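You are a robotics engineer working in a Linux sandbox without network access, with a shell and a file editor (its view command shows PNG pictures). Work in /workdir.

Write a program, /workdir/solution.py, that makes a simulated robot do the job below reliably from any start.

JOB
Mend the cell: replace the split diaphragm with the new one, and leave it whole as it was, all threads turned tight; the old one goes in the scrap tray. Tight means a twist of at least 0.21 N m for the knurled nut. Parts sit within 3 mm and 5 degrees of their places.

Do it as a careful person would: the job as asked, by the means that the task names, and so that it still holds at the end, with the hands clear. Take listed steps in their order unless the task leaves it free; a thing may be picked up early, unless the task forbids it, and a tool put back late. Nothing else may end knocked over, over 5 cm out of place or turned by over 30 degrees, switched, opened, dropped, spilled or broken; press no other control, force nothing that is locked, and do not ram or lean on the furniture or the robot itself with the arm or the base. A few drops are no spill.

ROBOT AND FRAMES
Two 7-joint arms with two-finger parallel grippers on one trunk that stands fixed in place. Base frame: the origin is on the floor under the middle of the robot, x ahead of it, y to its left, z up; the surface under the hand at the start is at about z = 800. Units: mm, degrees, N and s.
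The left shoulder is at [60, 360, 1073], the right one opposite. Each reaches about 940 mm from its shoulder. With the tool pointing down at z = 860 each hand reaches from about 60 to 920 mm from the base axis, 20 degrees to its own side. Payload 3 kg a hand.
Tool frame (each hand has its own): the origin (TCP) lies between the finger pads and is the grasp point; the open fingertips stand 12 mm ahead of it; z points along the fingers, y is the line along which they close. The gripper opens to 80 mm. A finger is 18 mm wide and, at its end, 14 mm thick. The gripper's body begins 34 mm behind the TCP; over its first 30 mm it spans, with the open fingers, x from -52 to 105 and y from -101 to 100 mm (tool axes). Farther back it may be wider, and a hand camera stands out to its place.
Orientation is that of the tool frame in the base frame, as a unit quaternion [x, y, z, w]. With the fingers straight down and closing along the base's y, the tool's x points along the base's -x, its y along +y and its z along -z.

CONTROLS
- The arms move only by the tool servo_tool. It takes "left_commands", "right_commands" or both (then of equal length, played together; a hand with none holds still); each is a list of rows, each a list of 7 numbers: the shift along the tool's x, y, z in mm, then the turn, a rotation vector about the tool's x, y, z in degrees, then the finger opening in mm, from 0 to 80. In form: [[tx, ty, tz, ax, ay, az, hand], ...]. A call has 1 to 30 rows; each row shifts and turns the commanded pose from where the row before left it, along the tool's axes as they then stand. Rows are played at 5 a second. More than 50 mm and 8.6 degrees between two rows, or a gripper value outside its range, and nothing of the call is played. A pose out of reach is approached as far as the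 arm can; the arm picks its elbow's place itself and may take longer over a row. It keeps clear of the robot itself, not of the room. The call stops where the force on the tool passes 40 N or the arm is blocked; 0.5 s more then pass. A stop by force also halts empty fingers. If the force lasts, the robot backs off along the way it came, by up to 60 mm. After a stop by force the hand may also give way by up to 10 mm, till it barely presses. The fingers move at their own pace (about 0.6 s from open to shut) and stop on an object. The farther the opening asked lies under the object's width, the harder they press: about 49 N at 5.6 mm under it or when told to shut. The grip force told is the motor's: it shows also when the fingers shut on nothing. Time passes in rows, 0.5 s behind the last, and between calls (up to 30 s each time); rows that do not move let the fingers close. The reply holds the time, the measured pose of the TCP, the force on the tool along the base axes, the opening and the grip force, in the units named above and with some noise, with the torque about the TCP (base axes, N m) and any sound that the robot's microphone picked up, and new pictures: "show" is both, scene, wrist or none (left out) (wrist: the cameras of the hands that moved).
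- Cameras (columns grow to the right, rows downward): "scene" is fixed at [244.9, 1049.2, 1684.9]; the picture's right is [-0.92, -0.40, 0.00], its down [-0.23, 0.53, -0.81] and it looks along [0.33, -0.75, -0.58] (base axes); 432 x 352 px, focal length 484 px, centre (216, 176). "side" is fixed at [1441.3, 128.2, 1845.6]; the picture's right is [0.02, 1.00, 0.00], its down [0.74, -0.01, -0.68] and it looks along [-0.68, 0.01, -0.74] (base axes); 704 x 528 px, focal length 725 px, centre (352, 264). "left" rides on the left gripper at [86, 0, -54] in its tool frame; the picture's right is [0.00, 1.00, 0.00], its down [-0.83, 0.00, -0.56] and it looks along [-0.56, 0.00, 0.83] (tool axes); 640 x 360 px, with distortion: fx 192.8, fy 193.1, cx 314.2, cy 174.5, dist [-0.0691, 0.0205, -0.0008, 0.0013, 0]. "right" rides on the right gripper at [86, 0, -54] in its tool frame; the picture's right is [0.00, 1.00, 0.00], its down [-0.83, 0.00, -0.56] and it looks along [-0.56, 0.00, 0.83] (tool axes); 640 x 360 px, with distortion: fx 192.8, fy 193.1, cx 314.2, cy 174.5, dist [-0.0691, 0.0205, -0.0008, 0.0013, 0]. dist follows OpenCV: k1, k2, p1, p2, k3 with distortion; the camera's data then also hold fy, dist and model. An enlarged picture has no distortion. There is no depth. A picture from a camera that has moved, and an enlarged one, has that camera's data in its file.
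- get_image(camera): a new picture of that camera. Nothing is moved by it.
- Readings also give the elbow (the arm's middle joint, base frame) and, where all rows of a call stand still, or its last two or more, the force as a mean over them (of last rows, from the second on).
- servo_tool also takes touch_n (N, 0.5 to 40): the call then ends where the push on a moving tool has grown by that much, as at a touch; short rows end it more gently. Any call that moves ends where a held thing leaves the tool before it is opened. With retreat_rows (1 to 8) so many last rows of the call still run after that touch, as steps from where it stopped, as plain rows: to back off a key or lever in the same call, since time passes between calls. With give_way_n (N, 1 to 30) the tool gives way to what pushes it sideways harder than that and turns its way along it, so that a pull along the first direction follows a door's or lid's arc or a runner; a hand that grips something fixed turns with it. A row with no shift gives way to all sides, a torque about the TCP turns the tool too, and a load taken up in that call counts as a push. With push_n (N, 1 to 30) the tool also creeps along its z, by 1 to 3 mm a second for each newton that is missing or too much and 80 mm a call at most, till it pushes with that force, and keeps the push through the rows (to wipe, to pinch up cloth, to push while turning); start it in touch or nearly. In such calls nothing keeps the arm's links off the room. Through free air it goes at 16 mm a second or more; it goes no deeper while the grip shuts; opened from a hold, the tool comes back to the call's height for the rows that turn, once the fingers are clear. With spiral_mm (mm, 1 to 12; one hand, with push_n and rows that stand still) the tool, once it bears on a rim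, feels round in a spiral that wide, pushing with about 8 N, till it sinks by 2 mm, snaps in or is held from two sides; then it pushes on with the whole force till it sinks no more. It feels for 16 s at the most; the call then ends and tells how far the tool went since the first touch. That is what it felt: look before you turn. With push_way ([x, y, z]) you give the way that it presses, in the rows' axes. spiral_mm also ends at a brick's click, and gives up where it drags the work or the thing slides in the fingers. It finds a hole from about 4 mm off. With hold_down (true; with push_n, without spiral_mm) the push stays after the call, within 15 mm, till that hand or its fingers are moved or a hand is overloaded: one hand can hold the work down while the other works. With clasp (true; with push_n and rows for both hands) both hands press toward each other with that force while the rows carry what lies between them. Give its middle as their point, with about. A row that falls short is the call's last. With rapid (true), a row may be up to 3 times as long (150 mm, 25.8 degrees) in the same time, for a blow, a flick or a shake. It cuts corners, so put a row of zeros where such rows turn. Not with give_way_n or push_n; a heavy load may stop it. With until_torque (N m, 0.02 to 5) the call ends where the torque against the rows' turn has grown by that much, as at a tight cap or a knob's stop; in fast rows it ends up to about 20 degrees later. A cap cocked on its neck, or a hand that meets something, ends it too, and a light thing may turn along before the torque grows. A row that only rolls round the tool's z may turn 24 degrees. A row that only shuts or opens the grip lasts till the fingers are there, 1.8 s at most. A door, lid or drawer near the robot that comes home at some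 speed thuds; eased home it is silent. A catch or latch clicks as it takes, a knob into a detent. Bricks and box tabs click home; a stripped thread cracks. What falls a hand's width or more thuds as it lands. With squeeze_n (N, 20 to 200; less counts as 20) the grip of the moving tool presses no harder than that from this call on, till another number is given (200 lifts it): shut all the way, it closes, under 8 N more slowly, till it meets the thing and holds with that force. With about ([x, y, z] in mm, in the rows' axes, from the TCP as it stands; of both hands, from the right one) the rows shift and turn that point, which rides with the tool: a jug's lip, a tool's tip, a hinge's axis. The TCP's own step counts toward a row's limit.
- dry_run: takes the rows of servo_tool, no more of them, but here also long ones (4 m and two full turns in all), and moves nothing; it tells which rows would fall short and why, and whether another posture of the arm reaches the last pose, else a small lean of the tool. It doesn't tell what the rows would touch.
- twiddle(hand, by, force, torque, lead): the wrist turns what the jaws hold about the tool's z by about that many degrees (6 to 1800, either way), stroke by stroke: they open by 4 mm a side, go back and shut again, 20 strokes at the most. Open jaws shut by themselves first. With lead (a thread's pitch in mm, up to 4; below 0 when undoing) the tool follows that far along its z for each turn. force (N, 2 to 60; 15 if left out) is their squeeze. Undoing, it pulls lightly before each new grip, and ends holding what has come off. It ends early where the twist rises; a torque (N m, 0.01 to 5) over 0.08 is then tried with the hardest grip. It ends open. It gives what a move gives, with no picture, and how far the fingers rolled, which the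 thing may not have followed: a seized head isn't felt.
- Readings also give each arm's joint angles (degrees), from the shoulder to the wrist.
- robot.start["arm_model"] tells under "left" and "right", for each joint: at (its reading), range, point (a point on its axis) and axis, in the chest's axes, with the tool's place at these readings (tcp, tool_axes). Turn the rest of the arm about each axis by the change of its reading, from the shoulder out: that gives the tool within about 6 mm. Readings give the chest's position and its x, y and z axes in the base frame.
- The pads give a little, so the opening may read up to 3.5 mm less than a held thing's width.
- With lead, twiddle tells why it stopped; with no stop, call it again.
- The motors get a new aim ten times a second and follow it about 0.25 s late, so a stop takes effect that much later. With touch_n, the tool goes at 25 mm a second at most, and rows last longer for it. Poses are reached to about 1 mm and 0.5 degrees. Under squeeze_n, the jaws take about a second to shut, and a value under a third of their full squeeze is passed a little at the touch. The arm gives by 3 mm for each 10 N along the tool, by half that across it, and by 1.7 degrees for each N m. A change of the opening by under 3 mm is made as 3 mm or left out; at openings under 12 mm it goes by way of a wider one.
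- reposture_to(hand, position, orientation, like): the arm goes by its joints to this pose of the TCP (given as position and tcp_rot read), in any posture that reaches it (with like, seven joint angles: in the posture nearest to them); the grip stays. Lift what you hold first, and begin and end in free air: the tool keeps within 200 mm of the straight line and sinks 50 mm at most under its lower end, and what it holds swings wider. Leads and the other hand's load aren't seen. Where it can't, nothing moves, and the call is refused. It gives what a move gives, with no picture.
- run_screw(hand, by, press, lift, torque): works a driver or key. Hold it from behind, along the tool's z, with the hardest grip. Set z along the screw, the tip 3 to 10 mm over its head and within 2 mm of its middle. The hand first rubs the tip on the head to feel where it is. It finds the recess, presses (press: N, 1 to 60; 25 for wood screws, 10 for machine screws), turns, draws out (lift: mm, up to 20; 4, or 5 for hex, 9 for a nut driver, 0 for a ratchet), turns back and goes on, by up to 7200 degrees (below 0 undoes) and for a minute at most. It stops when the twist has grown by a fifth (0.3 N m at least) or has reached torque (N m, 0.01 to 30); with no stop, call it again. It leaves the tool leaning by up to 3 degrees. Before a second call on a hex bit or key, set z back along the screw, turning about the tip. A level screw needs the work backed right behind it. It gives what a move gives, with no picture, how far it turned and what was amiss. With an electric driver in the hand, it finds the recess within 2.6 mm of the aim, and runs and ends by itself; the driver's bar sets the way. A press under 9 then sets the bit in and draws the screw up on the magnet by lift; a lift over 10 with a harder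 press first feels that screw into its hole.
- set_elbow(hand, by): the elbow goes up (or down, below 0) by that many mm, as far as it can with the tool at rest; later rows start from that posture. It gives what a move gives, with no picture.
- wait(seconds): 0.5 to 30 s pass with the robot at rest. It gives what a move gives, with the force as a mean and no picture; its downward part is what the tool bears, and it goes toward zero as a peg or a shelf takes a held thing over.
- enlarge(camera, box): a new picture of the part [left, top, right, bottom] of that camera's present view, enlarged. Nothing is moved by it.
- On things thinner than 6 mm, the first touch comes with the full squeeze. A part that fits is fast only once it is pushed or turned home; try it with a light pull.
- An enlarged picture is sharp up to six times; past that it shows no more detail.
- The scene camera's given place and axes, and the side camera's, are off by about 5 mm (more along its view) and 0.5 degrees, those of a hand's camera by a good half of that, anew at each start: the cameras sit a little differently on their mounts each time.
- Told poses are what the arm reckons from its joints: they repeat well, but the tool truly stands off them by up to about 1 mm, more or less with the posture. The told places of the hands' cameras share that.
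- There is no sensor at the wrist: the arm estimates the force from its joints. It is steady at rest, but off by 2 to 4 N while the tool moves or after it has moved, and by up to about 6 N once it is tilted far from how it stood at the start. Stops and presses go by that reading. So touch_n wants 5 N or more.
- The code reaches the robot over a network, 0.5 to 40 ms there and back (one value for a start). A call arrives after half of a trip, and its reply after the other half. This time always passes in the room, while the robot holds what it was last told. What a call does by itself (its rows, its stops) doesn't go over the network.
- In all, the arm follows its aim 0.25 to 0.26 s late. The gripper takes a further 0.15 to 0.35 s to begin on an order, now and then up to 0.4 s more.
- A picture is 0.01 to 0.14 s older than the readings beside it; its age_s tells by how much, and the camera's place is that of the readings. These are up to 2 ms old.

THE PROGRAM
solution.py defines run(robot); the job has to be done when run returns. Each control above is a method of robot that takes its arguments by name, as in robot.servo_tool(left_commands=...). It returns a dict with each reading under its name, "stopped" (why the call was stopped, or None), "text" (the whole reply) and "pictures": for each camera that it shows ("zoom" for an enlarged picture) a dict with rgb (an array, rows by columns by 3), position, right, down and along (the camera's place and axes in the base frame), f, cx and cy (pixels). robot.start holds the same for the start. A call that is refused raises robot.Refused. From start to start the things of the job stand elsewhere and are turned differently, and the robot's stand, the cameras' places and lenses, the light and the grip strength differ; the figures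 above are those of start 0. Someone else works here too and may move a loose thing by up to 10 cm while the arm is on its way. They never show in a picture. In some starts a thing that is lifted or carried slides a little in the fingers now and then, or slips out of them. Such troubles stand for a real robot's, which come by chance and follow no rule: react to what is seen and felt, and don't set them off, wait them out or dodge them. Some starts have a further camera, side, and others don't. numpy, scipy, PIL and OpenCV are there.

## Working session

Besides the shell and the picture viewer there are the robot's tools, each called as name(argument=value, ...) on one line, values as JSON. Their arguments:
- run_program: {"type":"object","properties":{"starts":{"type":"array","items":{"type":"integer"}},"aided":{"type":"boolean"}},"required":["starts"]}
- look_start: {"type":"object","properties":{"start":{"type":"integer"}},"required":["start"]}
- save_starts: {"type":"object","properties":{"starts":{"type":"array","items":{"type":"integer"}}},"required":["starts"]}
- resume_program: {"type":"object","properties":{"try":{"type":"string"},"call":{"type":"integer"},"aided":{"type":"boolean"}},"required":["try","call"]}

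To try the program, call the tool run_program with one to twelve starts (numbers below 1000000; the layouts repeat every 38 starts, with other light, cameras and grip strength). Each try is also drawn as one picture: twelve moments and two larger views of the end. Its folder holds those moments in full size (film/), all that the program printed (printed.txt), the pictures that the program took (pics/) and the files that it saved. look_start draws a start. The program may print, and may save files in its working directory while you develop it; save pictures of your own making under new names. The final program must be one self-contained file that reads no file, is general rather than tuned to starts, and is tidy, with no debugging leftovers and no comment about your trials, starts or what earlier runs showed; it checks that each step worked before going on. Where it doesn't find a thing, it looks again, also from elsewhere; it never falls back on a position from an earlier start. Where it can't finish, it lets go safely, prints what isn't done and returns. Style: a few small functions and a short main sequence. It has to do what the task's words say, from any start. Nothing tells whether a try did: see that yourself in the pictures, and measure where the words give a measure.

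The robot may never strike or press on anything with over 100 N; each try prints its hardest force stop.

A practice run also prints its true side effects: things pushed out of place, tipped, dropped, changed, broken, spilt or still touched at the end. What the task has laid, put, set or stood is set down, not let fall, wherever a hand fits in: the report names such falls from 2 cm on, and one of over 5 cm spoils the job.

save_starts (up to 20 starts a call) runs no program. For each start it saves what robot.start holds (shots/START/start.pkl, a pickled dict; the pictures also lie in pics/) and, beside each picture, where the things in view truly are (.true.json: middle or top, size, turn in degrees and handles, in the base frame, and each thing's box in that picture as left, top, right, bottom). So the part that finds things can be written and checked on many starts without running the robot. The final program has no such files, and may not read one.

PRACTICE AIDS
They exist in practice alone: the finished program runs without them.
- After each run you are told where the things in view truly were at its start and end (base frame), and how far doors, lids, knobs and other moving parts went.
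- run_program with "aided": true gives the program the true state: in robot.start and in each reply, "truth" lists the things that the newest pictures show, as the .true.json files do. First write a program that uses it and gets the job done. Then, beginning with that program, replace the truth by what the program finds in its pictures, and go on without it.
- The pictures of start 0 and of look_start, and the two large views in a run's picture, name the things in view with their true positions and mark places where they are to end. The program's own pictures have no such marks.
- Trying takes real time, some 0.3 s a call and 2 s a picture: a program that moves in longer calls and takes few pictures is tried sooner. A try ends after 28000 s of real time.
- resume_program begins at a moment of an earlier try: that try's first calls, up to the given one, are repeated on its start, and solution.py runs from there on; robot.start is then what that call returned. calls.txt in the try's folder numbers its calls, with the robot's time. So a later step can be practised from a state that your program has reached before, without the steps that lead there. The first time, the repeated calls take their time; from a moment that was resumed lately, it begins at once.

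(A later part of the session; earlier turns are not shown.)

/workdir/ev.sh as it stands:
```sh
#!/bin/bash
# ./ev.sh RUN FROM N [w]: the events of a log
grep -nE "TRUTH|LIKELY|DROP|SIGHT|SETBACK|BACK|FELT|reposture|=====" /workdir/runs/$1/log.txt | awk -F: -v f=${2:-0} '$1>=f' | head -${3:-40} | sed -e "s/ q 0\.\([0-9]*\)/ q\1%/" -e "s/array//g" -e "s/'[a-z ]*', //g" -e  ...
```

```bash
cd /workdir; grep -n -B5 -A3 "SETBACK something lies" runs/047_start2290/log.txt | sed -e "s/ T \[[^]]*\]//" | cut -c1-200; n=$(grep -n "DROP" runs/047_start2283/log.txt | tail -1 | cut -d: -f1); ./ev.sh 047_start2283 $n 200 150 | grep -v "LIKELY\|TRUTH" | head -48
```

```text
162- 332.4 ===== lay the nut aside call 159
163- 333.8   #160 set_elbow l p [625.9, 18.7, 918.1] F [0.7, -0.8, -2.2] j [44, 30, -14, 101, 10, 50, 84]
164- 338.8   #161 l 22 {} p [589.8, 286.2, 854.5] F [0.7, -0.6, -1.1] o 27.2 35.0 j [16, 18, -8, 130, 5, 31, -3]  
165- 338.8 SIGHT #162 nut 1 near [590.55 286.55 855.  ] -> OK mid [590.3  286.5  843.65] tilt [  0. -13.] yaw -8 q88% e10  [('knurled n', [597.0, 289.0, 810.0], 0), ('knurled n', [590.0, 286.0, 844.0]
166- 340.6   #163 l 7 {'touch_n': 6} p [590.2, 286.2, 840.9] F [1.6, -0.6, -0.7] o 27.2 35.1 j [16, 20, -8, 130, 6, 30, -4] stopped in row 5 (left hand): the force on the tool changed by as much as wa
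167: 340.6 SETBACK something lies where the nut was to go
168- 343.0   #164 l 8 {} p [659.9, 286.0, 855.8] F [-0.2, -1.1, -1.0] o 27.2 34.4 j [15, 27, -8, 115, 6, 38, -4]  
169- 343.0 SIGHT #165 nut 1 near [660.55 286.55 855.  ] -> OK mid [660.2  286.11 845.24] tilt [   0. -171.] yaw -7 q88% e10  [('knurled n', [660.0, 286.0, 845.0], 0)]
170- 345.1   #166 l 7 {'touch_n': 6} p [659.5, 286.1, 828.8] F [0.8, -1.3, -0.6] o 27.2 35.3 j [14, 30, -7, 115, 6, 35, -4]  
436: 917 DROP nut at [-183 -33 833]
439: 919 SETBACK the nut slipped out of the fingers
451: 939 SIGHT #437 nut 2 near [469 -4 816] -> OK mid [471 -5 809] tilt [179 49] yaw 84 q82% e17 rival 19 7 []
456: 964 SIGHT #442 nut 1 near [471 -5 799] -> OK mid [471 -4 809] tilt [180 127] yaw 84 q86% e12 []
478:1004 SIGHT #464 nut 2 near [469 3 816] -> OK mid [469 2 810] tilt [179 -18] yaw 61 q83% e17 rival 16 8 []
482:1021 SIGHT #468 nut 1 near [469 2 800] -> OK mid [469 3 811] tilt [179 -50] yaw 61 q78% e11 []
504:1057 SIGHT #490 nut 2 near [470 0 816] -> OK mid [472 0 810] tilt [178 -74] yaw 338 q83% e17 rival 16 8 [[473,0,810],180]
508:1074 SIGHT #494 nut 1 near [472 0 800] -> OK mid [472 0 812] tilt [178 -49] yaw 338 q80% e12 [[473,0,810],180]
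528:1107 SIGHT #514 nut 2 near [458 -7 816] -> OK mid [459 -7 810] tilt [179 -20] yaw 153 q84% e17 rival 151 8 [[460,-7,810],180]
532:1124 SIGHT #518 nut 1 near [459 -6 800] -> OK mid [459 -6 812] tilt [179 -72] yaw 153 q70% e10 [[460,-7,810],180]
552:1157 SIGHT #538 nut 2 near [466 -13 816] -> OK mid [467 -13 810] tilt [178 -36] yaw 83 q83% e17 rival 151 8 [[468,-13,810],180]
556:1174 SIGHT #542 nut 1 near [467 -12 800] -> OK mid [466 -12 812] tilt [178 -51] yaw 83 q79% e11 [[468,-13,810],180]
575:1207 SIGHT #561 nut 2 near [466 -2 816] -> OK mid [468 -2 810] tilt [179 -158] yaw 433 q83% e17 rival 17 8 [[468,-2,810],180]
580:1232 SIGHT #566 nut 1 near [468 -2 800] -> OK mid [468 -1 809] tilt [180 153] yaw 433 q83% e12 [[468,-2,810],180]
602:1273 SIGHT #588 nut 2 near [464 0 816] -> OK mid [465 -0 810] tilt [179 1] yaw 366 q83% e17 rival 16 8 []
603:1273 SETBACK no grip on the nut suits its place
608:1297 SIGHT #593 nut 1 near [465 -0 800] -> OK mid [466 0 808] tilt [180 141] yaw 366 q79% e11 []
630:1337 SIGHT #615 nut 2 near [461 7 816] -> OK mid [462 7 810] tilt [178 -41] yaw -59 q83% e17 rival 152 8 [[463,7,810],180]
634:1354 SIGHT #619 nut 1 near [461 7 800] -> OK mid [461 7 812] tilt [179 -33] yaw -59 q67% e10 [[463,7,810],180]
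655:1388 SIGHT #640 nut 2 near [463 -16 816] -> OK mid [463 -17 810] tilt [178 -74] yaw 258 q82% e17 rival 19 7 [[464,-17,810],180]
660:1413 SIGHT #645 nut 1 near [463 -16 800] -> OK mid [464 -16 812] tilt [180 -115] yaw 258 q76% e10 [[464,-17,810],180]
664:1418 SETBACK something is in the way of the nut
667:1422 SIGHT #651 nut 1 near [463 -16 800] -> OK mid [465 -16 808] tilt [180 121] yaw 258 q79% e11 [[464,-17,810],180]
688:1461 SIGHT #672 nut 2 near [458 9 816] -> OK mid [460 7 809] tilt [179 112] yaw 303 q82% e17 rival 151 8 []
692:1478 SIGHT #676 nut 1 near [460 7 799] -> OK mid [460 7 810] tilt [180 -16] yaw 303 q74% e11 []
712:1512 SIGHT #696 nut 2 near [464 -5 816] -> OK mid [466 -5 810] tilt [179 -9] yaw 416 q84% e17 rival 19 8 []
715:1529 SIGHT #699 nut 1 near [466 -5 800] -> OK mid [466 -5 813] tilt [180 78] yaw 416 q76% e10 []
719:1534 SETBACK something is in the way of the nut
722:1540 SIGHT #705 nut 1 near [466 -5 800] -> OK mid [464 -4 811] tilt [179 -59] yaw 416 q65% e9 []
742:1574 SIGHT #725 nut 2 near [439 0 816] -> OK mid [441 -2 812] tilt [59 180] yaw 181 q79% e12 rival 142 5 [[441,-2,812],59]
746:1592 SIGHT #729 nut 1 near [449 -2 817] -> OK mid [441 -2 811] tilt [59 180] yaw 181 q86% e10 [[441,-2,812],59]
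766:1625 SIGHT #749 nut 2 near [451 -1 816] -> OK mid [451 -1 809] tilt [2 117] yaw 168 q90% e14 rival 28 7 [[452,-2,810],0]
770:1640 SIGHT #753 nut 1 near [451 -1 819] -> OK mid [452 -1 809] tilt [1 63] yaw 168 q90% e10 [[452,-2,810],0]
778:1655 SIGHT #761 nut 1 near [709 25 929] -> OK mid [708 27 918] tilt [0 -45] yaw 60 q85% e10 [[709,28,919],0]
786:1668 SIGHT #769 nut 1 near [709 25 894] -> OK mid [709 25 883] tilt [0 -11] yaw 0 q88% e10 [[709,26,883],0]
824:1747 SIGHT #807 nut 1 near [709 25 886] -> OK mid [709 25 876] tilt [0 -91] yaw 0 q83% e10 [[709,26,876],0]
825:1747 ===== screw a nut on call 807
829:1753 SIGHT #811 nut 1 near [565 178 820] -> OK mid [565 178 810] tilt [0 -58] yaw -20 q83% e9 [[566,179,810],0]
836:1765 SIGHT #818 nut 1 near [631 77 929] -> OK mid [631 76 918] tilt [0 107] yaw 61 q82% e10 [[632,77,919],0]
844:1778 SIGHT #826 nut 1 near [631 77 894] -> OK mid [631 77 883] tilt [1 -64] yaw -0 q89% e10 [[631,77,883],0]
882:1856 SIGHT #864 nut 1 near [631 77 886] -> OK mid [631 77 876] tilt [0 -115] yaw 0 q85% e10 [[631,77,876],0]
883:1856 ===== screw a nut on call 864
887:1862 SIGHT #868 nut 1 near [635 178 819] -> OK mid [634 179 810] tilt [0 44] yaw -47 q89% e10 [[635,179,810],0]
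894:1876 SIGHT #875 nut 1 near [625 -16 929] -> OK mid [625 -16 917] tilt [0 11] yaw 53 q84% e10 [[626,-16,918],0]
902:1890 SIGHT #883 nut 1 near [625 -16 894] -> OK mid [625 -16 882] tilt [0 -127] yaw 0 q87% e10 [[626,-16,883],0]
936:1958 SIGHT #917 nut 1 near [625 -16 886] -> OK mid [625 -16 875] tilt [0 -130] yaw -0 q84% e10 [[626,-16,876],0]
937:1958 ===== tighten a nut call 917
972:1989 ===== tighten a nut call 951
```

```bash
cd /workdir && ls && cat mk.sh rs.sh sl.sh && ./sl.sh 047_start2283 451 500 220
```

```text
__pycache__
e1.py
e2.py
e3.py
e4.py
e5.py
e6.py
e7.py
e8.py
ed.py
ev.sh
exp_drop.py
exp_flip.py
exp_grip.py
exp_ins.py
exp_lost.py
exp_rel.py
exp_slip.py
exp_soft.py
exp_stop.py
exp_t1.py
exp_t2.py
feas.py
g1.py
g2.py
g3.py
gen.py
gen2.py
ins.py
lg.sh
lib.py
lk.py
lk2.py
mk.sh
mkset.py
mkwide.py
mock.py
mont.py
mount10.npy
off.py
old
one.py
pics
pm.py
reg.py
reg2.py
reg3.py
rs.sh
runs
sb.sh
shots
sl.sh
solution.py
src
st.py
start0
summ.py
summ2.py
tv.py
tv2.py
tv3.py
tw.py
two.py
v1.py
vis.py
vw.py
vw2.py
wide.py
zoom.py
#!/bin/bash
# ./mk.sh        -> final file;  ./mk.sh dbg [extra.py] -> with logging
cd /workdir
cat src/a_base.py src/b_vision.py src/c_arm.py src/d_job.py > solution.py
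[ "$1" = dbg ] && cat src/z_dbg.py $2 >> solution.py
python3 -m py_compile solution.py && wc -l solution.py
#!/bin/bash
# ./rs.sh RUN CALL [extra.py]: a debug build that goes on from a saved state
cd /workdir
python3 -c "
import base64,zlib,sys
print('import base64 as _b, zlib as _z\n_RESUME = _pk.loads(_z.decompress(_b.b64decode(%r)))' % base64.b64encode(zlib.compress(open('runs/$1/state_$2.pkl','rb').read())))" > /tmp/resume.py
./mk.sh dbg "/tmp/resume.py $3"
#!/bin/bash
# ./sl.sh RUN FROM TO [width]: lines of the log
sed -n "$2,$3p" /workdir/runs/$1/log.txt | sed -e "s/stopped in row \([0-9]*\) ([a-z]* hand): /STOP r\1 /" -e "s/the force on the tool changed by as much as was asked.*/touch/" -e "s/'//g" -e "s/, /,/g" -e "s/  */ /g" -e "s/ T \[[^]]*\]//" -e "s/.stops so far.*//" | cut -c1-${4:-170}
 939.8 SIGHT #437 nut 2 near [469.39 -4.12 816. ] -> OK mid [471.27 -5.05 809.93] tilt [179. 49.] yaw 84 q82% e17 rival 19 7.9 []
 952.6 #438 set_elbow l p [469.2,-4.5,940.1] F [0.0,-0.6,-0.8] j [-7,15,49,126,-17,45,-33]
 957.5 #439 l 22 {} p [380.7,503.7,1130.9] F [0.5,-2.3,-1.4] o 79.8 0.1 j [-41,-39,14,145,9,74,-33] 
 962.9 #440 r 24 {} p [470.1,-5.5,878.3] F [1.1,-1.5,1.4] o 79.5 0.1 j [17,15,22,136,-15,20,13] 
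 964.2 #441 r 1 {} p [470.0,-5.5,878.4] F [1.2,-1.5,1.4] o 41.4 0.0 j [17,15,22,136,-15,20,13] 
 964.2 SIGHT #442 nut 1 near [471.16 -5.18 799.94] -> OK mid [471.83 -4.31 809.77] tilt [180. 127.] yaw 84 q86% e12 []
 967.0 #443 r 11 {touch_n: 8} p [470.4,-5.2,830.9] F [1.5,-0.6,1.5] o 41.4 0.3 j [22,22,16,135,-22,15,18] 
 968.3 #444 r 4 {touch_n: 8} p [469.4,-5.8,820.5] F [0.3,-0.8,0.2] o 41.4 0.0 j [23,24,15,134,-23,14,19] 
 969.2 #445 r 2 {touch_n: 8} p [470.2,-6.2,816.1] F [0.3,-0.3,1.4] o 41.4 0.0 j [23,24,14,134,-23,13,19] 
 970.4 #446 r 1 {squeeze_n: 45} p [470.2,-6.3,816.1] F [0.3,-0.4,1.4] o 26.6 34.5 j [23,24,15,134,-23,13,19] 
 972.7 #447 r 9 {touch_n: 20} p [470.4,-6.2,850.9] F [1.5,0.0,-1.1] o 26.6 35.1 j [20,19,19,135,-19,17,16] 
 976.8 #448 r 17 {rapid: True} p [450.6,-0.3,857.2] F [1.1,-0.5,1.2] o 26.6 35.1 j [25,18,23,136,-104,41,-39] 
 978.8 #449 r 7 {touch_n: 6} p [450.6,-0.1,830.5] F [1.7,-1.0,1.8] o 26.6 34.8 j [26,22,22,135,-108,43,-36] 
 980.7 #450 r 8 {touch_n: 6} p [450.4,0.0,821.6] F [2.2,-1.4,1.8] o 26.2 41.8 j [26,24,22,134,-108,44,-35] STOP r7 touch
 981.8 #451 r 1 {} p [450.4,0.0,821.6] F [2.1,-1.5,2.4] o 36.2 0.0 j [26,24,22,134,-108,44,-35] 
 983.9 #452 r 8 {} p [450.1,-0.3,881.4] F [1.1,-1.4,1.2] o 36.2 0.0 j [25,14,23,137,-100,40,-43] 
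 984.6 #453 l 1 {} p [380.6,503.8,1130.9] F [0.3,-0.6,-1.2] o 79.8 0.0 j [-41,-39,14,145,9,74,-33] 
 986.0 #454 r 1 {} p [450.2,-0.3,881.9] F [0.3,-1.1,1.2] o 80.0 0.1 j [25,14,23,138,-101,40,-42] 
 986.8 #455 set_elbow r p [450.2,-0.3,881.9] F [0.4,-1.0,1.4] j [25,14,23,138,-101,40,-42]
 992.1 #456 r 24 {rapid: True} p [380.4,-505.0,1129.1] F [0.6,0.2,1.0] o 80.0 0.0 j [-13,-38,-9,145,-6,73,-19] 
 996.2 #457 l 18 {} p [363.2,-0.6,1099.4] F [1.1,-1.2,-1.0] o 79.8 0.0 j [-28,-42,65,127,39,77,19] 
 996.2 TRUTH []
 996.2 LIKELY #458 nut [array([469.39, 3.38,810. ]),array([659.89,-49.12,810. ]),array([577.39,193.88,810. ])]
 998.4 #459 set_elbow l p [363.3,-0.4,1099.3] F [0.6,-1.4,-0.5] j [9,-18,38,130,12,66,40]
1001.1 #460 l 11 {} p [469.3,2.6,940.3] F [0.3,-1.2,-1.1] o 79.8 0.0 j [6,12,35,127,-10,44,51] 
1002.0 #462 set_elbow l p [469.3,2.6,940.5] F [0.3,-1.3,-1.0] j [6,12,35,127,-10,44,51]
1004.5 #463 l 10 {rapid: True} p [469.2,3.6,940.3] F [0.3,-1.4,-1.6] o 79.8 0.0 j [-3,13,45,127,-14,44,-35] 
1004.5 SIGHT #464 nut 2 near [469.39 3.38 816. ] -> OK mid [469.58 2.91 810.63] tilt [179. -18.] yaw 61 q83% e17 rival 16 8.4 []
1018.0 #465 set_elbow l p [469.2,3.6,940.3] F [0.4,-1.5,-1.5] j [-3,13,45,127,-14,44,-35]
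1020.3 #466 l 9 {rapid: True} p [470.2,2.6,876.9] F [0.9,-0.4,-1.3] o 79.8 0.1 j [4,21,36,128,-20,36,16] 
1021.4 #467 l 1 {} p [470.1,2.3,877.5] F [1.2,-0.3,-1.8] o 41.8 0.1 j [4,20,36,128,-20,36,16] 
1021.4 SIGHT #468 nut 1 near [469.36 2.99 800.63] -> OK mid [469.25 3.18 811.12] tilt [179. -50.] yaw 61 q78% e11 []
1024.3 #469 l 11 {touch_n: 8} p [470.1,2.8,829.7] F [1.2,-0.5,-0.5] o 41.8 0.0 j [8,27,31,128,-26,32,20] 
1025.4 #470 l 3 {touch_n: 8} p [470.0,2.6,821.9] F [1.7,-0.9,0.0] o 41.8 0.1 j [9,28,30,127,-27,31,21] 
1026.3 #471 l 2 {touch_n: 8} p [468.7,3.2,817.4] F [0.8,-1.2,-1.3] o 41.8 0.1 j [9,28,30,128,-27,30,22] 
1027.6 #472 l 1 {squeeze_n: 45} p [468.8,3.2,817.4] F [0.8,-1.2,-1.3] o 26.1 42.9 j [9,28,30,128,-27,30,22] 
1029.9 #473 l 9 {touch_n: 20} p [469.2,4.0,852.6] F [0.6,-0.6,-1.9] o 26.1 42.2 j [6,24,33,128,-23,34,18] 
1031.2 #474 set_elbow l p [468.9,2.8,852.4] F [0.4,-0.2,-2.2] j [18,21,22,129,-14,32,12]
1034.8 #475 l 15 {rapid: True} p [450.3,0.7,856.3] F [-1.8,-2.0,-0.3] o 26.1 42.3 j [28,18,20,136,-104,41,-38] 
1036.7 #476 l 7 {touch_n: 6} p [449.9,0.6,830.1] F [-1.9,-1.9,-0.5] o 26.1 42.5 j [29,22,20,135,-107,43,-35] 
1038.5 #477 l 8 {touch_n: 6} p [450.2,0.3,822.8] F [-1.6,-1.9,0.9] o 26.1 42.7 j [29,23,20,134,-108,43,-34] STOP r6 touch
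1039.6 #478 l 1 {} p [450.2,0.3,822.8] F [-1.3,-1.9,0.7] o 36.2 0.1 j [29,23,20,134,-108,43,-34] 
1041.7 #479 l 8 {} p [450.1,0.0,883.0] F [-1.4,-2.2,-1.6] o 36.2 0.0 j [28,14,21,137,-100,39,-42] 
1043.3 #480 l 1 {} p [450.1,-0.1,882.9] F [-1.5,-2.1,-1.7] o 79.5 0.0 j [28,14,21,137,-100,39,-42] 
1044.0 #481 r 1 {} p [380.6,-504.5,1129.3] F [0.4,-1.0,-0.2] o 80.0 0.0 j [-13,-38,-9,145,-6,73,-19] 
1044.9 #482 set_elbow l p [450.1,-0.1,882.9] F [-1.6,-2.2,-1.7] j [28,14,21,137,-100,39,-42]
1049.4 #483 l 20 {rapid: True} p [361.9,0.5,1100.3] F [0.4,-1.3,-0.6] o 79.5 0.1 j [23,-16,25,130,7,65,44] 
1049.4 TRUTH [(knurled n,[473.0,0.0,810.0],180),(knurled n,[635.0,179.0,810.0],0),(knurled n,[566.0,179.0,810.0],0)]
1049.4 LIKELY #484 nut [array([470.89, 0.38,810. ]),array([659.89,-47.62,810. ]),array([772.39,229.88,810. ])]
1050.8 #485 set_elbow l p [362.0,0.5,1100.2] F [0.5,-1.3,-0.7] j [23,-16,25,130,7,65,44]
```

```bash
cd /workdir && cat src/d_job.py
```

```text
# The job

class Bench:
    """What is known of the things on the table, and the ways to handle them."""

    def __init__(self, robot):
        self.arms = self.left, self.right = Arm(robot, 'left'), Arm(robot, 'right')
        self.nuts, self.flange = [make_nut() for _ in range(3)], make_flange()
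        self.old, self.new = make_diaphragm('split diaphragm', BROWN), make_diaphragm('new diaphragm', BLACK)
        self.parts = [*self.nuts, self.flange, self.old, self.new]
        self.cell = self.tray = self.leaflet = None
        self.clutter, self.snags = [], []   # points on unknown things that a load, or the open fingers, have met
        self.searched = []                  # places where a lost part was looked for in vain
        self.tried = []                     # the pitches of the hand that have not yet set a tumbled part upright

    # Finding things

    def lookouts(self, arm, first):
        """Takes the hand high over a place and then over the rest of the table, halting at each."""
        middle = first if self.cell is None else self.cell
        offsets = (-220, -80), (20, -120), (20, 160), (-140, -280), (-220, 240), (110, 0)
        for place in (first[:2] - (100, 0), *(middle[:2] + offsets)):
            self.travel(arm, arm.within_reach(level_pose(place, OVERHEAD), self.obstacles()))
            yield arm.look()

    def find_cell(self):
        """Finds the cell and, by its nuts, how the left camera sits and how high the cell stands."""
        arm, centre = self.left, level_pose(AHEAD, TABLE)
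        cell = first_found('cell', (sight_cell(view, centre) for view in self.lookouts(arm, centre)))
        views = []
        for height, twist in ((OVERHEAD, 0), (960, 75), (960, -45), (960, -165)):
            self.travel(arm, arm.within_reach(level_pose(cell[:2] - (20, 0), height, arm.bearing(cell) + twist)))
            views.append(arm.look(cell, 80))
        arm.mount, cell = calibrate(views, cell, 9)
        level = self.feel(arm, level_pose(min(three_around(cell), key=lambda top: top[0]), NUT_SEAT))
        if abs(level) > 5:
            raise Setback('no nut is felt where one was seen')
        arm.mount, self.cell = calibrate([View(lowered(view.picture, level), arm.mount) for view in views], cell, 9)
        self.left.level = self.right.level = self.left.level + level
        for nut, stud in zip(self.nuts, self.studs()):
            nut.pose = stud
        self.flange.pose, self.old.pose = self.seat(FLANGE_SEAT), self.seat(DIAPHRAGM_SEAT)

    def find_surroundings(self):
        """Finds the leaflet, the tray and the new diaphragm, and how the right camera sits."""
        self.left.set_fingers(80)
        self.leaflet = sight_leaflet(next(self.lookouts(self.left, self.cell)), self.cell)
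        self.find_tray(self.lookouts(self.left, self.cell))
        views = []
        for height in (1040, 960):
            self.travel(self.right, self.vantage(self.right, self.cell, height))
            views.append(self.right.look(self.cell, 80))
        self.right.mount, _ = calibrate(views, self.cell, 0.05)
        self.search(self.new)

    def find_tray(self, views):
        self.tray = first_found('scrap tray', (sight_tray(view, self.cell) for view in views))

    def tray_views(self):
        """Views of the tray: from close over where it was, then from all around."""
        arm = self.holder(self.old) or self.onlooker(self.tray, 990)
        self.travel(arm, self.vantage(arm, self.tray, 990))
        yield arm.look()
        yield from self.lookouts(arm, self.tray)

    def search(self, part):
        """Looks for a part all over the table and the cell; after a vain search, mostly in other places."""
        last = self.cell if part.pose is None else part.pose
        twins = [middle_of(other, other.pose) for other in self.resting(but=part) if other.name == part.name]

        def chance(view, points):
            free = apart(points, self.cell) < 80 if points[0, 0, 2] > BODY else apart(points, self.cell) > 70
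            new = np.all([view.misses(points, place) > 21 for place in twins + self.searched], 0)
            return (free & new & (self.margin(points) > 0)) / (1 + (apart(points, last) / 300) ** 2)

        def sightings():
            for view in self.lookouts(self.left, last):
                for place in likely_places(view, part, level_pose(self.cell, TABLE, last[5]), chance):
                    self.searched.append(place)
                    pose = self.examine(part, place)
                    if pose is not None and all(np.linalg.norm(middle_of(part, pose) - twin) > 12 for twin in twins):
                        yield pose

        for arm in self.arms:
            arm.set_fingers(80)
        del self.searched[:3]
        part.pose, part.lost, self.searched = first_found(part.name, sightings()), False, []

    def examine(self, part, place):
        """The pose of a part that lies about a place in any way, from two close views; None if it is not there."""
        height, views = place[2] + 130, []
        arm = self.onlooker(place, height)
        for twist in (45, -45):
            self.travel(arm, self.vantage(arm, place, height, twist))
            views.append(arm.look(place, part.radius + 30))
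        pose = sight(views, part, tumbled(part, place), 22, tilt=8, least=0.57)
        if pose is None:
            return None
        face = placed(ring(0.4 * part.width, (0, 0, -5)), pose)
        return pose if any(view.shows(part.colour, face).mean() > 0.3 for view in views) else None

    def confirm(self, arm, part, heights=(0, -2, 2)):
        """Checks that a part lies where it is thought to; an upright one is also measured by this one view."""
        poses = part.pose, part.pose * [1, 1, 1, 0, 0, 1]
        guesses = [raised(pose, by) for pose in poses[:2 if upright(part.pose) else 1] for by in heights]
        pose = sight([arm.look(part.pose, part.radius + 15)], part, guesses, 15)
        if pose is None:
            part.lost = True
            raise Setback(f'the {part.name} is not where it was expected')
        if upright(part.pose):
            part.pose = pose

    def feel(self, arm, top, push=0):
        """How far over `top` the shut fingertips meet something; they push it down if it is too high."""
        self.travel(arm, raised(top, FINGERTIP + HOVER))
        arm.set_fingers(0)
        height = arm.touch_down(raised(top, FINGERTIP))
        if push and height > 1.5:
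            height = arm.press(raised(top, FINGERTIP), push)
        arm.move(raised(top, FINGERTIP + HOVER))
        return height

    # Planning

    def seat(self, height):
        return level_pose(self.cell, height, self.cell[5])

    def studs(self):
        """The poses of the nuts when they are run down."""
        return [level_pose(top, NUT_SEAT) for top in three_around(self.cell)]

    def leaflet_points(self):
        face = sheet([0, -LEAFLET_WIDTH / 2, 0], [0, LEAFLET_WIDTH, 0], [LEAFLET_DEPTH, 0, LEAFLET_HEIGHT], 12)
        return placed(face, self.leaflet)

    def margin(self, points):
        """How far points lie within the free part of the table."""
        x, y = np.moveaxis((points - self.cell[:3]) @ attitude(self.cell).as_matrix()[:, :2], -1, 0)
        back, aside = np.moveaxis((points - self.leaflet[:3]) @ attitude(self.leaflet).as_matrix()[:, :2], -1, 0)
        off_leaflet = np.maximum(-back, np.abs(aside) - LEAFLET_WIDTH / 2)
        return np.min([x + TABLE_FRONT, TABLE_BACK - x, TABLE_SIDE - np.abs(y), off_leaflet], 0)

    def obstacles(self, but=None):
        """Points on all that the hand has to keep clear of."""
        points = [np.empty((0, 3)), *self.clutter, *self.snags]
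        if self.cell is not None:
            points.append(placed(fixtures(), self.seat(0)))
        if self.leaflet is not None:
            points.append(self.leaflet_points())
        if self.tray is not None:
            points += [placed(border(*np.subtract(TRAY_SIZE, wall)), self.tray) for wall in (0, 8)]
        return np.vstack(points + [body(part, part.pose) for part in self.resting(but)])

    def resting(self, but):
        """The parts that lie in known places."""
        return [part for part in self.parts if not (part is but or part.pose is None or part.lost or self.holder(part))]

    def holder(self, part):
        return next((arm for arm in self.arms if arm.load is part), None)

    def other(self, arm):
        return self.right if arm is self.left else self.left

    def rate(self, arm, part, top, grip, yaws=None):
        """The part's yaw at `top` that suits the hand best with this grip, and its cost: infinite if none will do."""
        allowed = arm.yaws(top) - grip[5]
        yaws = allowed if yaws is None else np.array([yaw for yaw in yaws if allowed[0] - 8 < yaw < allowed[-1] + 8])
        if not len(yaws):
            return 0, np.inf
        poses = hand_poses(top, grip, yaws)
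        room, overreach = clearance(poses, self.obstacles(but=part), part.width + 11), arm.overreach(poses)
        twist = wrap(yaws - top[5]) if part.ears else poses[:, 5] - arm.bearing(top)
        cost = np.abs(twist) / 30 + 60 / np.clip(room, 0.5, 20) + (overreach > -8) + CRAMPED * (room < 3)
        cost[(room < 0.5) | (overreach > 0)] = np.inf
        return yaws[cost.argmin()], cost.min()

    def suits(self, *arguments):
        return self.rate(*arguments)[1] < CRAMPED

    def choose_grip(self, part, tops, arms, leans, depths=(9,), limit=CRAMPED):
        """The arm and the grip that best suit the part at all of the tops, or None."""
        choices = []
        for arm, lean, depth in product(arms, leans, depths):
            grip = nominal_grip(lean, depth)
            cost = abs(lean) / 2 + 8 * (depths[0] - depth) + sum(self.rate(arm, part, top, grip)[1] for top in tops)
            choices.append((cost, arm, grip))
        cost, *choice = min(choices, key=FIRST)
        return choice if cost < limit else None

    def vantage(self, arm, target, height, twist=0):
        """The pose at this height, in reach and clear, that is closest to standing over a target."""
        return arm.within_reach(level_pose(target, height, arm.bearing(target) + twist), self.obstacles())

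    def onlooker(self, target, height):
        """The arm that best gets over a target to look at it."""
        return min(self.arms, key=lambda arm: max(apart(self.vantage(arm, target, height), target), 50))

    def free_spot(self, part, near, margin=42):
        """The place on the table, with this margin free around the part, that is closest to `near`."""
        points = grid(level_pose(near, TABLE + part.height), 240, 10).reshape(-1, 3)
        taken = self.obstacles(but=part)
        room = np.minimum([apart(taken, point).min() for point in points], self.margin(points))
        lack = np.maximum(max(part.radius + 20, part.width / 2 + margin) - room, 0)
        cramped = 50 * lack + 3 * sum(np.maximum(530 - apart(points, arm.shoulder), 0) for arm in self.arms)
        spot = points[(apart(points, np.asarray(near)) + cramped).argmin()]
        return level_pose(spot, spot[2])

    def stroke(self, stud):
        """The grip on a nut, and the first and last yaw of the longest turn that the left hand can give it."""
        for lean in (0, 5, 8, 12, 16):
            grip, yaws = nominal_grip(lean, 4.9), self.left.yaws(stud)
            poses = hand_poses(stud, grip, yaws)
            yaws = yaws[(self.left.overreach(poses) < -4) & (clearance(poses, self.leaflet_points(), 40) > 6)]
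            longest = max(np.split(yaws, np.flatnonzero(np.diff(yaws) > 7) + 1), key=len)
            if len(longest) > 17:
                return grip, longest[0], longest[-1]
        raise Setback('there is no room to turn a nut')

    # Moving things

    def route(self, arm, goal):
        """The corners of the lowest clear way to a pose; failing that, of the way over the middle of the table."""
        def barred(way):
            return clearance(way, obstacles, arm.gap, arm.load) < 12

        def climb(end, way):   # a load stays low for as long as it can
            low = raised(way, max(CARRY, end[2]) - way[0, 2])
            free = np.argmax(barred(low) | (arm.overreach(low) > 0)) - 1 if arm.load else 0
            return [low[0], low[free], way[free]] if free > 0 else [way[0]]

        path, obstacles = np.linspace(arm.aim, goal, 25), self.obstacles()
        for height in (*range(CARRY, 990, 10), OVERHEAD):
            path[:, 2] = max(height, arm.aim[2], goal[2])
            if not barred(path).any():
                return climb(arm.aim, path) + climb(goal, path[::-1])[::-1]
        return path[0], np.r_[RELAY, path[12, 2:]], path[-1]

    def travel(self, arm, goal):
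        """Sends the other arm home, and this one to a pose."""
        for mover, end in ((self.other(arm), self.other(arm).home), (arm, goal)):
            if not np.allclose(mover.aim, end):
                mover.untwist()
                mover.move(*mover.bent(self.route(mover, end)), end, step=25 if mover.load else 40)

    def pick(self, part, arm, grip, yaws=None):
        """Takes hold of a part and lifts it; gives its pose in the hand."""
        yaw, _ = self.rate(arm, part, part.pose, grip, yaws)
        expected = part.pose
        self.travel(arm, raised(hand_poses(expected, grip, [yaw])[0], 60))
        arm.set_fingers(part.width + 14)
        self.confirm(arm, part)
        if apart(part.pose, expected) > 5:
            raise Setback(f'the {part.name} has moved')
        pose = hand_poses(part.pose, grip, [yaw])[0]
        if not arm.lower(pose) and arm.pose()[2] > pose[2] + 3:
            self.snags.append(placed(np.outer([1, -1], [0, arm.gap / 2 + 7, 0]) - [0, 0, FINGERTIP], arm.pose()))
            raise Setback(f'something is in the way of the {part.name}')
        arm.take(part)
        self.snags.clear()
        arm.grip = relative(arm.pose(), level_pose(part.pose, part.pose[2], part.pose[5] if part.ears else yaw))
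        held = relative(part.pose, arm.pose())
        if not arm.move(raised(arm.aim, HOVER), step=5, touch_n=20):
            arm.move(pose, step=5, touch_n=25)
            arm.release()
            raise Setback(f'the {part.name} does not come free')
        return held

    def hand_over(self, giver, held):
        """Passes a load that is held upside down to the other hand, which faces it with crossed fingers."""
        def facing(arm, back):
            return np.r_[RELAY[0], arm.sense * back, OVERHEAD - 100, -90 * arm.sense, 45 * arm.sense, 0]

        part, taker, grip = giver.load, self.other(giver), nominal_grip(0)
        self.travel(giver, facing(giver, 120) * [1, 1, 1, 0, 0, 0])
        taker.set_fingers(80)
        giver.move(facing(giver, 120), facing(giver, -held[2]), step=25)
        taker.move(facing(taker, 40))
        try:
            taker.move(facing(taker, grip[2]), step=5, touch_n=10)
            taker.take(part)
            taker.grip = grip
            giver.release()
        finally:
            for arm in (giver, taker):
                arm.move(facing(arm, 220), step=20)
                arm.move(arm.aim * [1, 1, 1, 0, 0, 0])

    def stand_up(self, part):
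        """Picks a tumbled part up and sets it down as upright as the hand can lean, for it to topple the rest."""
        yaws, choices = tilt_of(part.pose)[1] + np.arange(-540, 541, 10), []
        for arm, yaw, pitch in product(self.arms, yaws, (*PITCHES, -10, 0, 20, 32)):
            grip, end, awkwardness = tumbled_grip(part, yaw, pitch)
            cost = self.rate(arm, part, part.pose, grip, [yaw])[1] + awkwardness / 2 + 4 * self.tried.count(pitch) ** 2
            choices.append((cost, arm, grip, yaw, pitch, end))
        cost, arm, grip, yaw, pitch, end = min(choices, key=FIRST)
        self.tried.append(pitch)
        if np.isinf(cost):
            part.lost, self.snags = True, []
            raise Setback(f'no hand gets at the tumbled {part.name}')
        held = self.pick(part, arm, grip, [yaw])
        if part.soft and tilt_of(held)[0] > 165:
            return self.hand_over(arm, held)
        spot = self.free_spot(part, RELAY, 100)
        pose = np.r_[spot[:3], 0, end, arm.bearing(spot) - arm.sense * 135 * (abs(end) > 25)]
        pose[2] += TABLE - lowest(part, absolute(held, pose))
        self.travel(arm, raised(pose, HOVER))
        arm.touch_down(pose)
        arm.release()
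        part.pose, part.lost = absolute(held, pose), True
        arm.move(raised(arm.aim, 60), step=10)

    def take_up(self, part, top, arms, leans):
        """Picks an upright part up: so as to suit `top` if it can, else in any way."""
        choice = (self.choose_grip(part, [part.pose, top], arms, leans)
                  or self.choose_grip(part, [part.pose], self.arms, LEANS, (9, 7, 5), np.inf))
        if not choice:
            part.lost, self.snags = True, []
            raise Setback(f'no hand gets at the {part.name}')
        self.pick(part, *choice)
        self.tried.clear()

    def fetch(self, part, top, arms, leans=SLIGHT_LEANS):
        """Gets a part into one of the arms, held to suit `top`; by way of the table if no grip suits both ends."""
        for _ in range(12):
            arm = self.holder(part)
            if part.lost:
                self.search(part)
            elif arm is None and upright(part.pose):
                self.take_up(part, top, arms, leans)
            elif arm is None:
                self.stand_up(part)
            elif (arm in arms and abs(arm.grip[4]) < max(np.abs(leans)) + 6
                  and self.suits(arm, part, top, arm.grip, turns(part, top))):
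                return arm
            else:
                self.set_down(arm, self.free_spot(part, RELAY))
        raise Setback(f'no grip on the {part.name} suits its place')

    def hover(self, arm, top, yaws=None):
        """Carries the arm's load over `top` and measures the grip anew; gives its yaw and whether it was seen."""
        part = arm.load
        yaw, cost = self.rate(arm, part, top, arm.grip, yaws)
        if np.isinf(cost):
            raise Setback(f'the {part.name} cannot be brought to its place in this grip')
        self.travel(arm, raised(hand_poses(top, arm.grip, [yaw])[0], HOVER))
        near = level_pose(top, top[2] + HOVER, yaw)
        oval = min(1, (arm.read('opening') + 0.3 + 0.035 * arm.read('gripper_force')) / part.width) if part.soft else 1
        guesses = [near + [0, 0, by, 0, pitch, 0] for by in (0, -4) for pitch in (0, -8, 8)]
        pose = sight([arm.look(near, part.radius + 6)], part, guesses, 10, 6, oval)
        if pose is not None:
            arm.grip = relative(arm.pose(), pose)
        return yaw, pose is not None

    def let_go(self, arm, pose):
        """Opens the fingers, backs away and checks that the part stays."""
        part = arm.load
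        arm.release()
        part.pose = pose
        arm.move(raised(arm.aim, 60), step=20)
        self.confirm(arm, part)

    def set_down(self, arm, top):
        """Sets the arm's load down on a flat place."""
        yaw, _ = self.hover(arm, top)
        if arm.touch_down(hand_poses(top, arm.grip, [yaw])[0]) > 10:
            self.clutter.append(ring(arm.load.radius, top[:3])[:, 0])
            raise Setback(f'something lies where the {arm.load.name} was to go')
        self.let_go(arm, level_pose(top, top[2], yaw))

    def insert(self, arm, top, entry, yaws=None):
        """Lowers the arm's load onto a seat that it first meets `entry` over `top`; gives its yaw there."""
        part = arm.load
        yaw, seen = self.hover(arm, top, yaws)
        if not seen or not self.suits(arm, part, top, arm.grip, [yaw]):
            self.set_down(arm, self.parking(part))
            raise Setback(f'the {part.name} sat badly in the fingers')
        pose = hand_poses(top, arm.grip, [yaw])[0]
        if part.soft:   # it slides home only once it is let go and round again
            entered = arm.lower(pose, entry - 2.5) or arm.pose()[2] < pose[2] + entry + 1.5
        else:
            entered = arm.lower(pose, entry + 2) and any(arm.press(pose, force) < 1.3 for force in (8, 20))
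        if entered:
            return yaw
        arm.move(raised(pose, HOVER), step=5, touch_n=32)
        raise Setback(f'the {part.name} does not go home')

    # The steps

    def parking(self, part):
        return self.free_spot(part, self.cell[:2] + (-90, 140))

    def lay_aside(self, part):
        if part.lost:
            self.search(part)
        if self.holder(part) or apart(part.pose, self.cell) < 100 + part.radius:
            spot = self.parking(part)
            self.set_down(self.fetch(part, spot, [self.left]), spot)

    def scrap(self):
        """Lays the split diaphragm in the scrap tray."""
        self.clutter.clear()
        self.find_tray(self.tray_views())
        if self.old.lost:
            self.search(self.old)
        if not in_tray(self.old, self.tray):
            floor = level_pose(self.tray, TRAY_FLOOR + self.old.height)
            self.set_down(self.fetch(self.old, floor, self.arms, SLIGHT_LEANS + (20, -20)), floor)
            self.find_tray(self.tray_views())
        if not in_tray(self.old, self.tray):
            raise Setback('the split diaphragm lies outside the tray')

    def fit(self, part, height, entry):
        """Puts the new diaphragm or the flange on the cell."""
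        seat = self.seat(height)
        arm = self.fetch(part, seat, [self.left])
        yaw = self.insert(arm, seat, entry, turns(part, seat))
        self.let_go(arm, level_pose(seat, height, yaw))
        if part.soft and apart(part.pose, seat) < 2.2:
            felt = height + self.feel(arm, level_pose(seat, height, arm.aim[5]), push=28)
            self.confirm(arm, part, (0, -3, -6))
            part.pose[2] = max(part.pose[2], felt)
        if not sits(part, seat):
            part.lost = part.soft   # one view does not tell how a cocked diaphragm lies
            raise Setback(f'the {part.name} does not sit right')

    def go_to_nut(self, stud, grip, yaw):
        pose = hand_poses(stud, grip, [yaw])[0]
        self.travel(self.left, raised(pose, HOVER))
        self.left.set_fingers(37)
        if not self.left.lower(pose):
            raise Setback('the fingers do not get around the nut')

    def unscrew(self, nut, stud):
        """Turns a nut till a light pull lifts it off its stud."""
        arm, (grip, first, last) = self.left, self.stroke(stud)
        if nut.lost:
            self.search(nut)
        if arm.load or not on_stud(nut, stud):
            return
        lead = (last - first) * PITCH / 360
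        self.go_to_nut(stud, grip, first)
        for _ in range(int(1.5 * THREAD / (last - first))):
            arm.take(nut, 200)
            height = arm.pose()[2]
            arm.swing(raised(stud, lead + 2.5), grip, last)
            if arm.pose()[2] - height > lead + 1.4 and arm.move(raised(arm.aim, 20), step=5, touch_n=10):
                arm.grip = raised(grip, NUT_SEAT - NUT_LOOSE)
                return
            arm.release()
            arm.swing(stud, grip, first, hop=4)
        raise Setback('a nut does not come off')

    def start_nut(self, nut, stud):
        """Sets a nut on its stud and gives it a first turn."""
        arm, (grip, first, last) = self.left, self.stroke(stud)
        loose = level_pose(stud, NUT_LOOSE)
        self.fetch(nut, loose, [arm], [-grip[4]])
        self.insert(arm, loose, 3.5, [last - 3])
        arm.swing(raised(loose, -(last - first) * PITCH / 360 - 1.5), arm.grip, first + 3, step=12)
        self.let_go(arm, loose)

    def screw_on(self, nut, stud):
        """Turns a nut down its stud, in a light grip, till it bears on the flange."""
        arm, (grip, first, last) = self.left, self.stroke(stud)
        if nut.lost:
            self.search(nut)
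        if arm.load or not on_stud(nut, stud):
            self.start_nut(nut, stud)
        lead = (last - first) * PITCH / 360
        self.go_to_nut(raised(stud, lead + 1), grip, last)
        for turned in np.arange(last - first, 1.5 * THREAD, last - first):
            arm.take(nut, 25)
            arm.swing(stud, grip, first)
            twist = arm.twist()
            arm.release()
            if twist - arm.twist() > 0.13 or turned > THREAD - 200:
                nut.pose = stud
                self.confirm(arm, nut, (0, -1.5, 2, 4, 6))
                if nut.pose[2] < NUT_SEAT + 0.8:
                    return
            arm.swing(raised(stud, lead + (turned < 600)), grip, last, hop=4)
        raise Setback('a nut does not run down')

    def tighten(self, nut, stud):
        """Turns a nut in small steps, in a firm grip, till it has withstood the full twist in eight of them."""
        def twists():
            for yaw in yaws[1:]:
                arm.swing(stud, grip, yaw)
                yield arm.twist()

        arm, (grip, first, last) = self.left, self.stroke(stud)
        yaws, steps = np.arange(min(last, first + 230), first, -3), twists()
        self.go_to_nut(stud, grip, yaws[0])
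        idle = np.mean([*islice(steps, 8)])   # what the arm reads with the fingers still open
        arm.take(nut, 200)
        withstood = [*islice((twist for twist in steps if twist - idle > TIGHT), 8)]
        arm.release()
        if len(withstood) < 8:
            raise Setback('a nut does not come tight')
        print(f'A nut is tight: it withstood {np.mean(withstood) - idle:.2f} N m.')

    def withdraw(self):
        """Sets down whatever is still held, and takes the hands away."""
        for arm in self.arms:
            if arm.load:
                self.set_down(arm, self.free_spot(arm.load, RELAY))
        self.travel(self.left, self.left.home)


def sits(part, seat):
    return np.linalg.norm(part.pose[:3] - seat[:3]) < 2.2 and tilt_of(part.pose)[0] < 3


def on_stud(nut, stud):
    return apart(nut.pose, stud) < 3 and upright(nut.pose)


def in_tray(part, tray):
    offset = relative(part.pose, tray)
    return offset[2] < 0 and np.all(np.abs(offset[:2]) < np.divide(TRAY_SIZE, 2) - 15)


def first_found(name, sightings):
    pose = next((pose for pose in sightings if pose is not None), None)
    if pose is None:
        raise Setback(f'the {name} is nowhere to be seen')
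    return pose


def attempt(robot, name, step):
    """Tries a step till it works; False if it never does."""
    for _ in range(TRIES):
        try:
            step()
            return True
        except (Setback, robot.Refused) as trouble:
            print(f'A try to {name} failed: {trouble}.')
    return False


def plan(bench):
    """The steps of the job, each with its name."""
    yield 'find the cell', bench.find_cell
    yield 'find the tray and the new diaphragm', bench.find_surroundings
    fasteners = list(zip(bench.nuts, bench.studs()))
    for nut, stud in fasteners:
        yield 'undo a nut', partial(bench.unscrew, nut, stud)
        yield 'lay the nut aside', partial(bench.lay_aside, nut)
    yield 'lift the flange off', partial(bench.lay_aside, bench.flange)
    yield 'scrap the split diaphragm', bench.scrap
    yield 'fit the new diaphragm', partial(bench.fit, bench.new, DIAPHRAGM_SEAT, BOSS + 11 - DIAPHRAGM_SEAT)
    yield 'fit the flange', partial(bench.fit, bench.flange, FLANGE_SEAT, STUD_TIP + 21 - FLANGE_SEAT)
    for nut, stud in fasteners:
        yield 'screw a nut on', partial(bench.screw_on, nut, stud)
    for nut, stud in fasteners:
        yield 'tighten a nut', partial(bench.tighten, nut, stud)


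def run(robot):
    bench = Bench(robot)
    undone = next((name for name, step in plan(bench) if not attempt(robot, name, step)), None)
    attempt(robot, 'take the hands away', bench.withdraw)
    print(f'Not done: {undone}, and all steps after it.' if undone else 'The cell is mended.')
```

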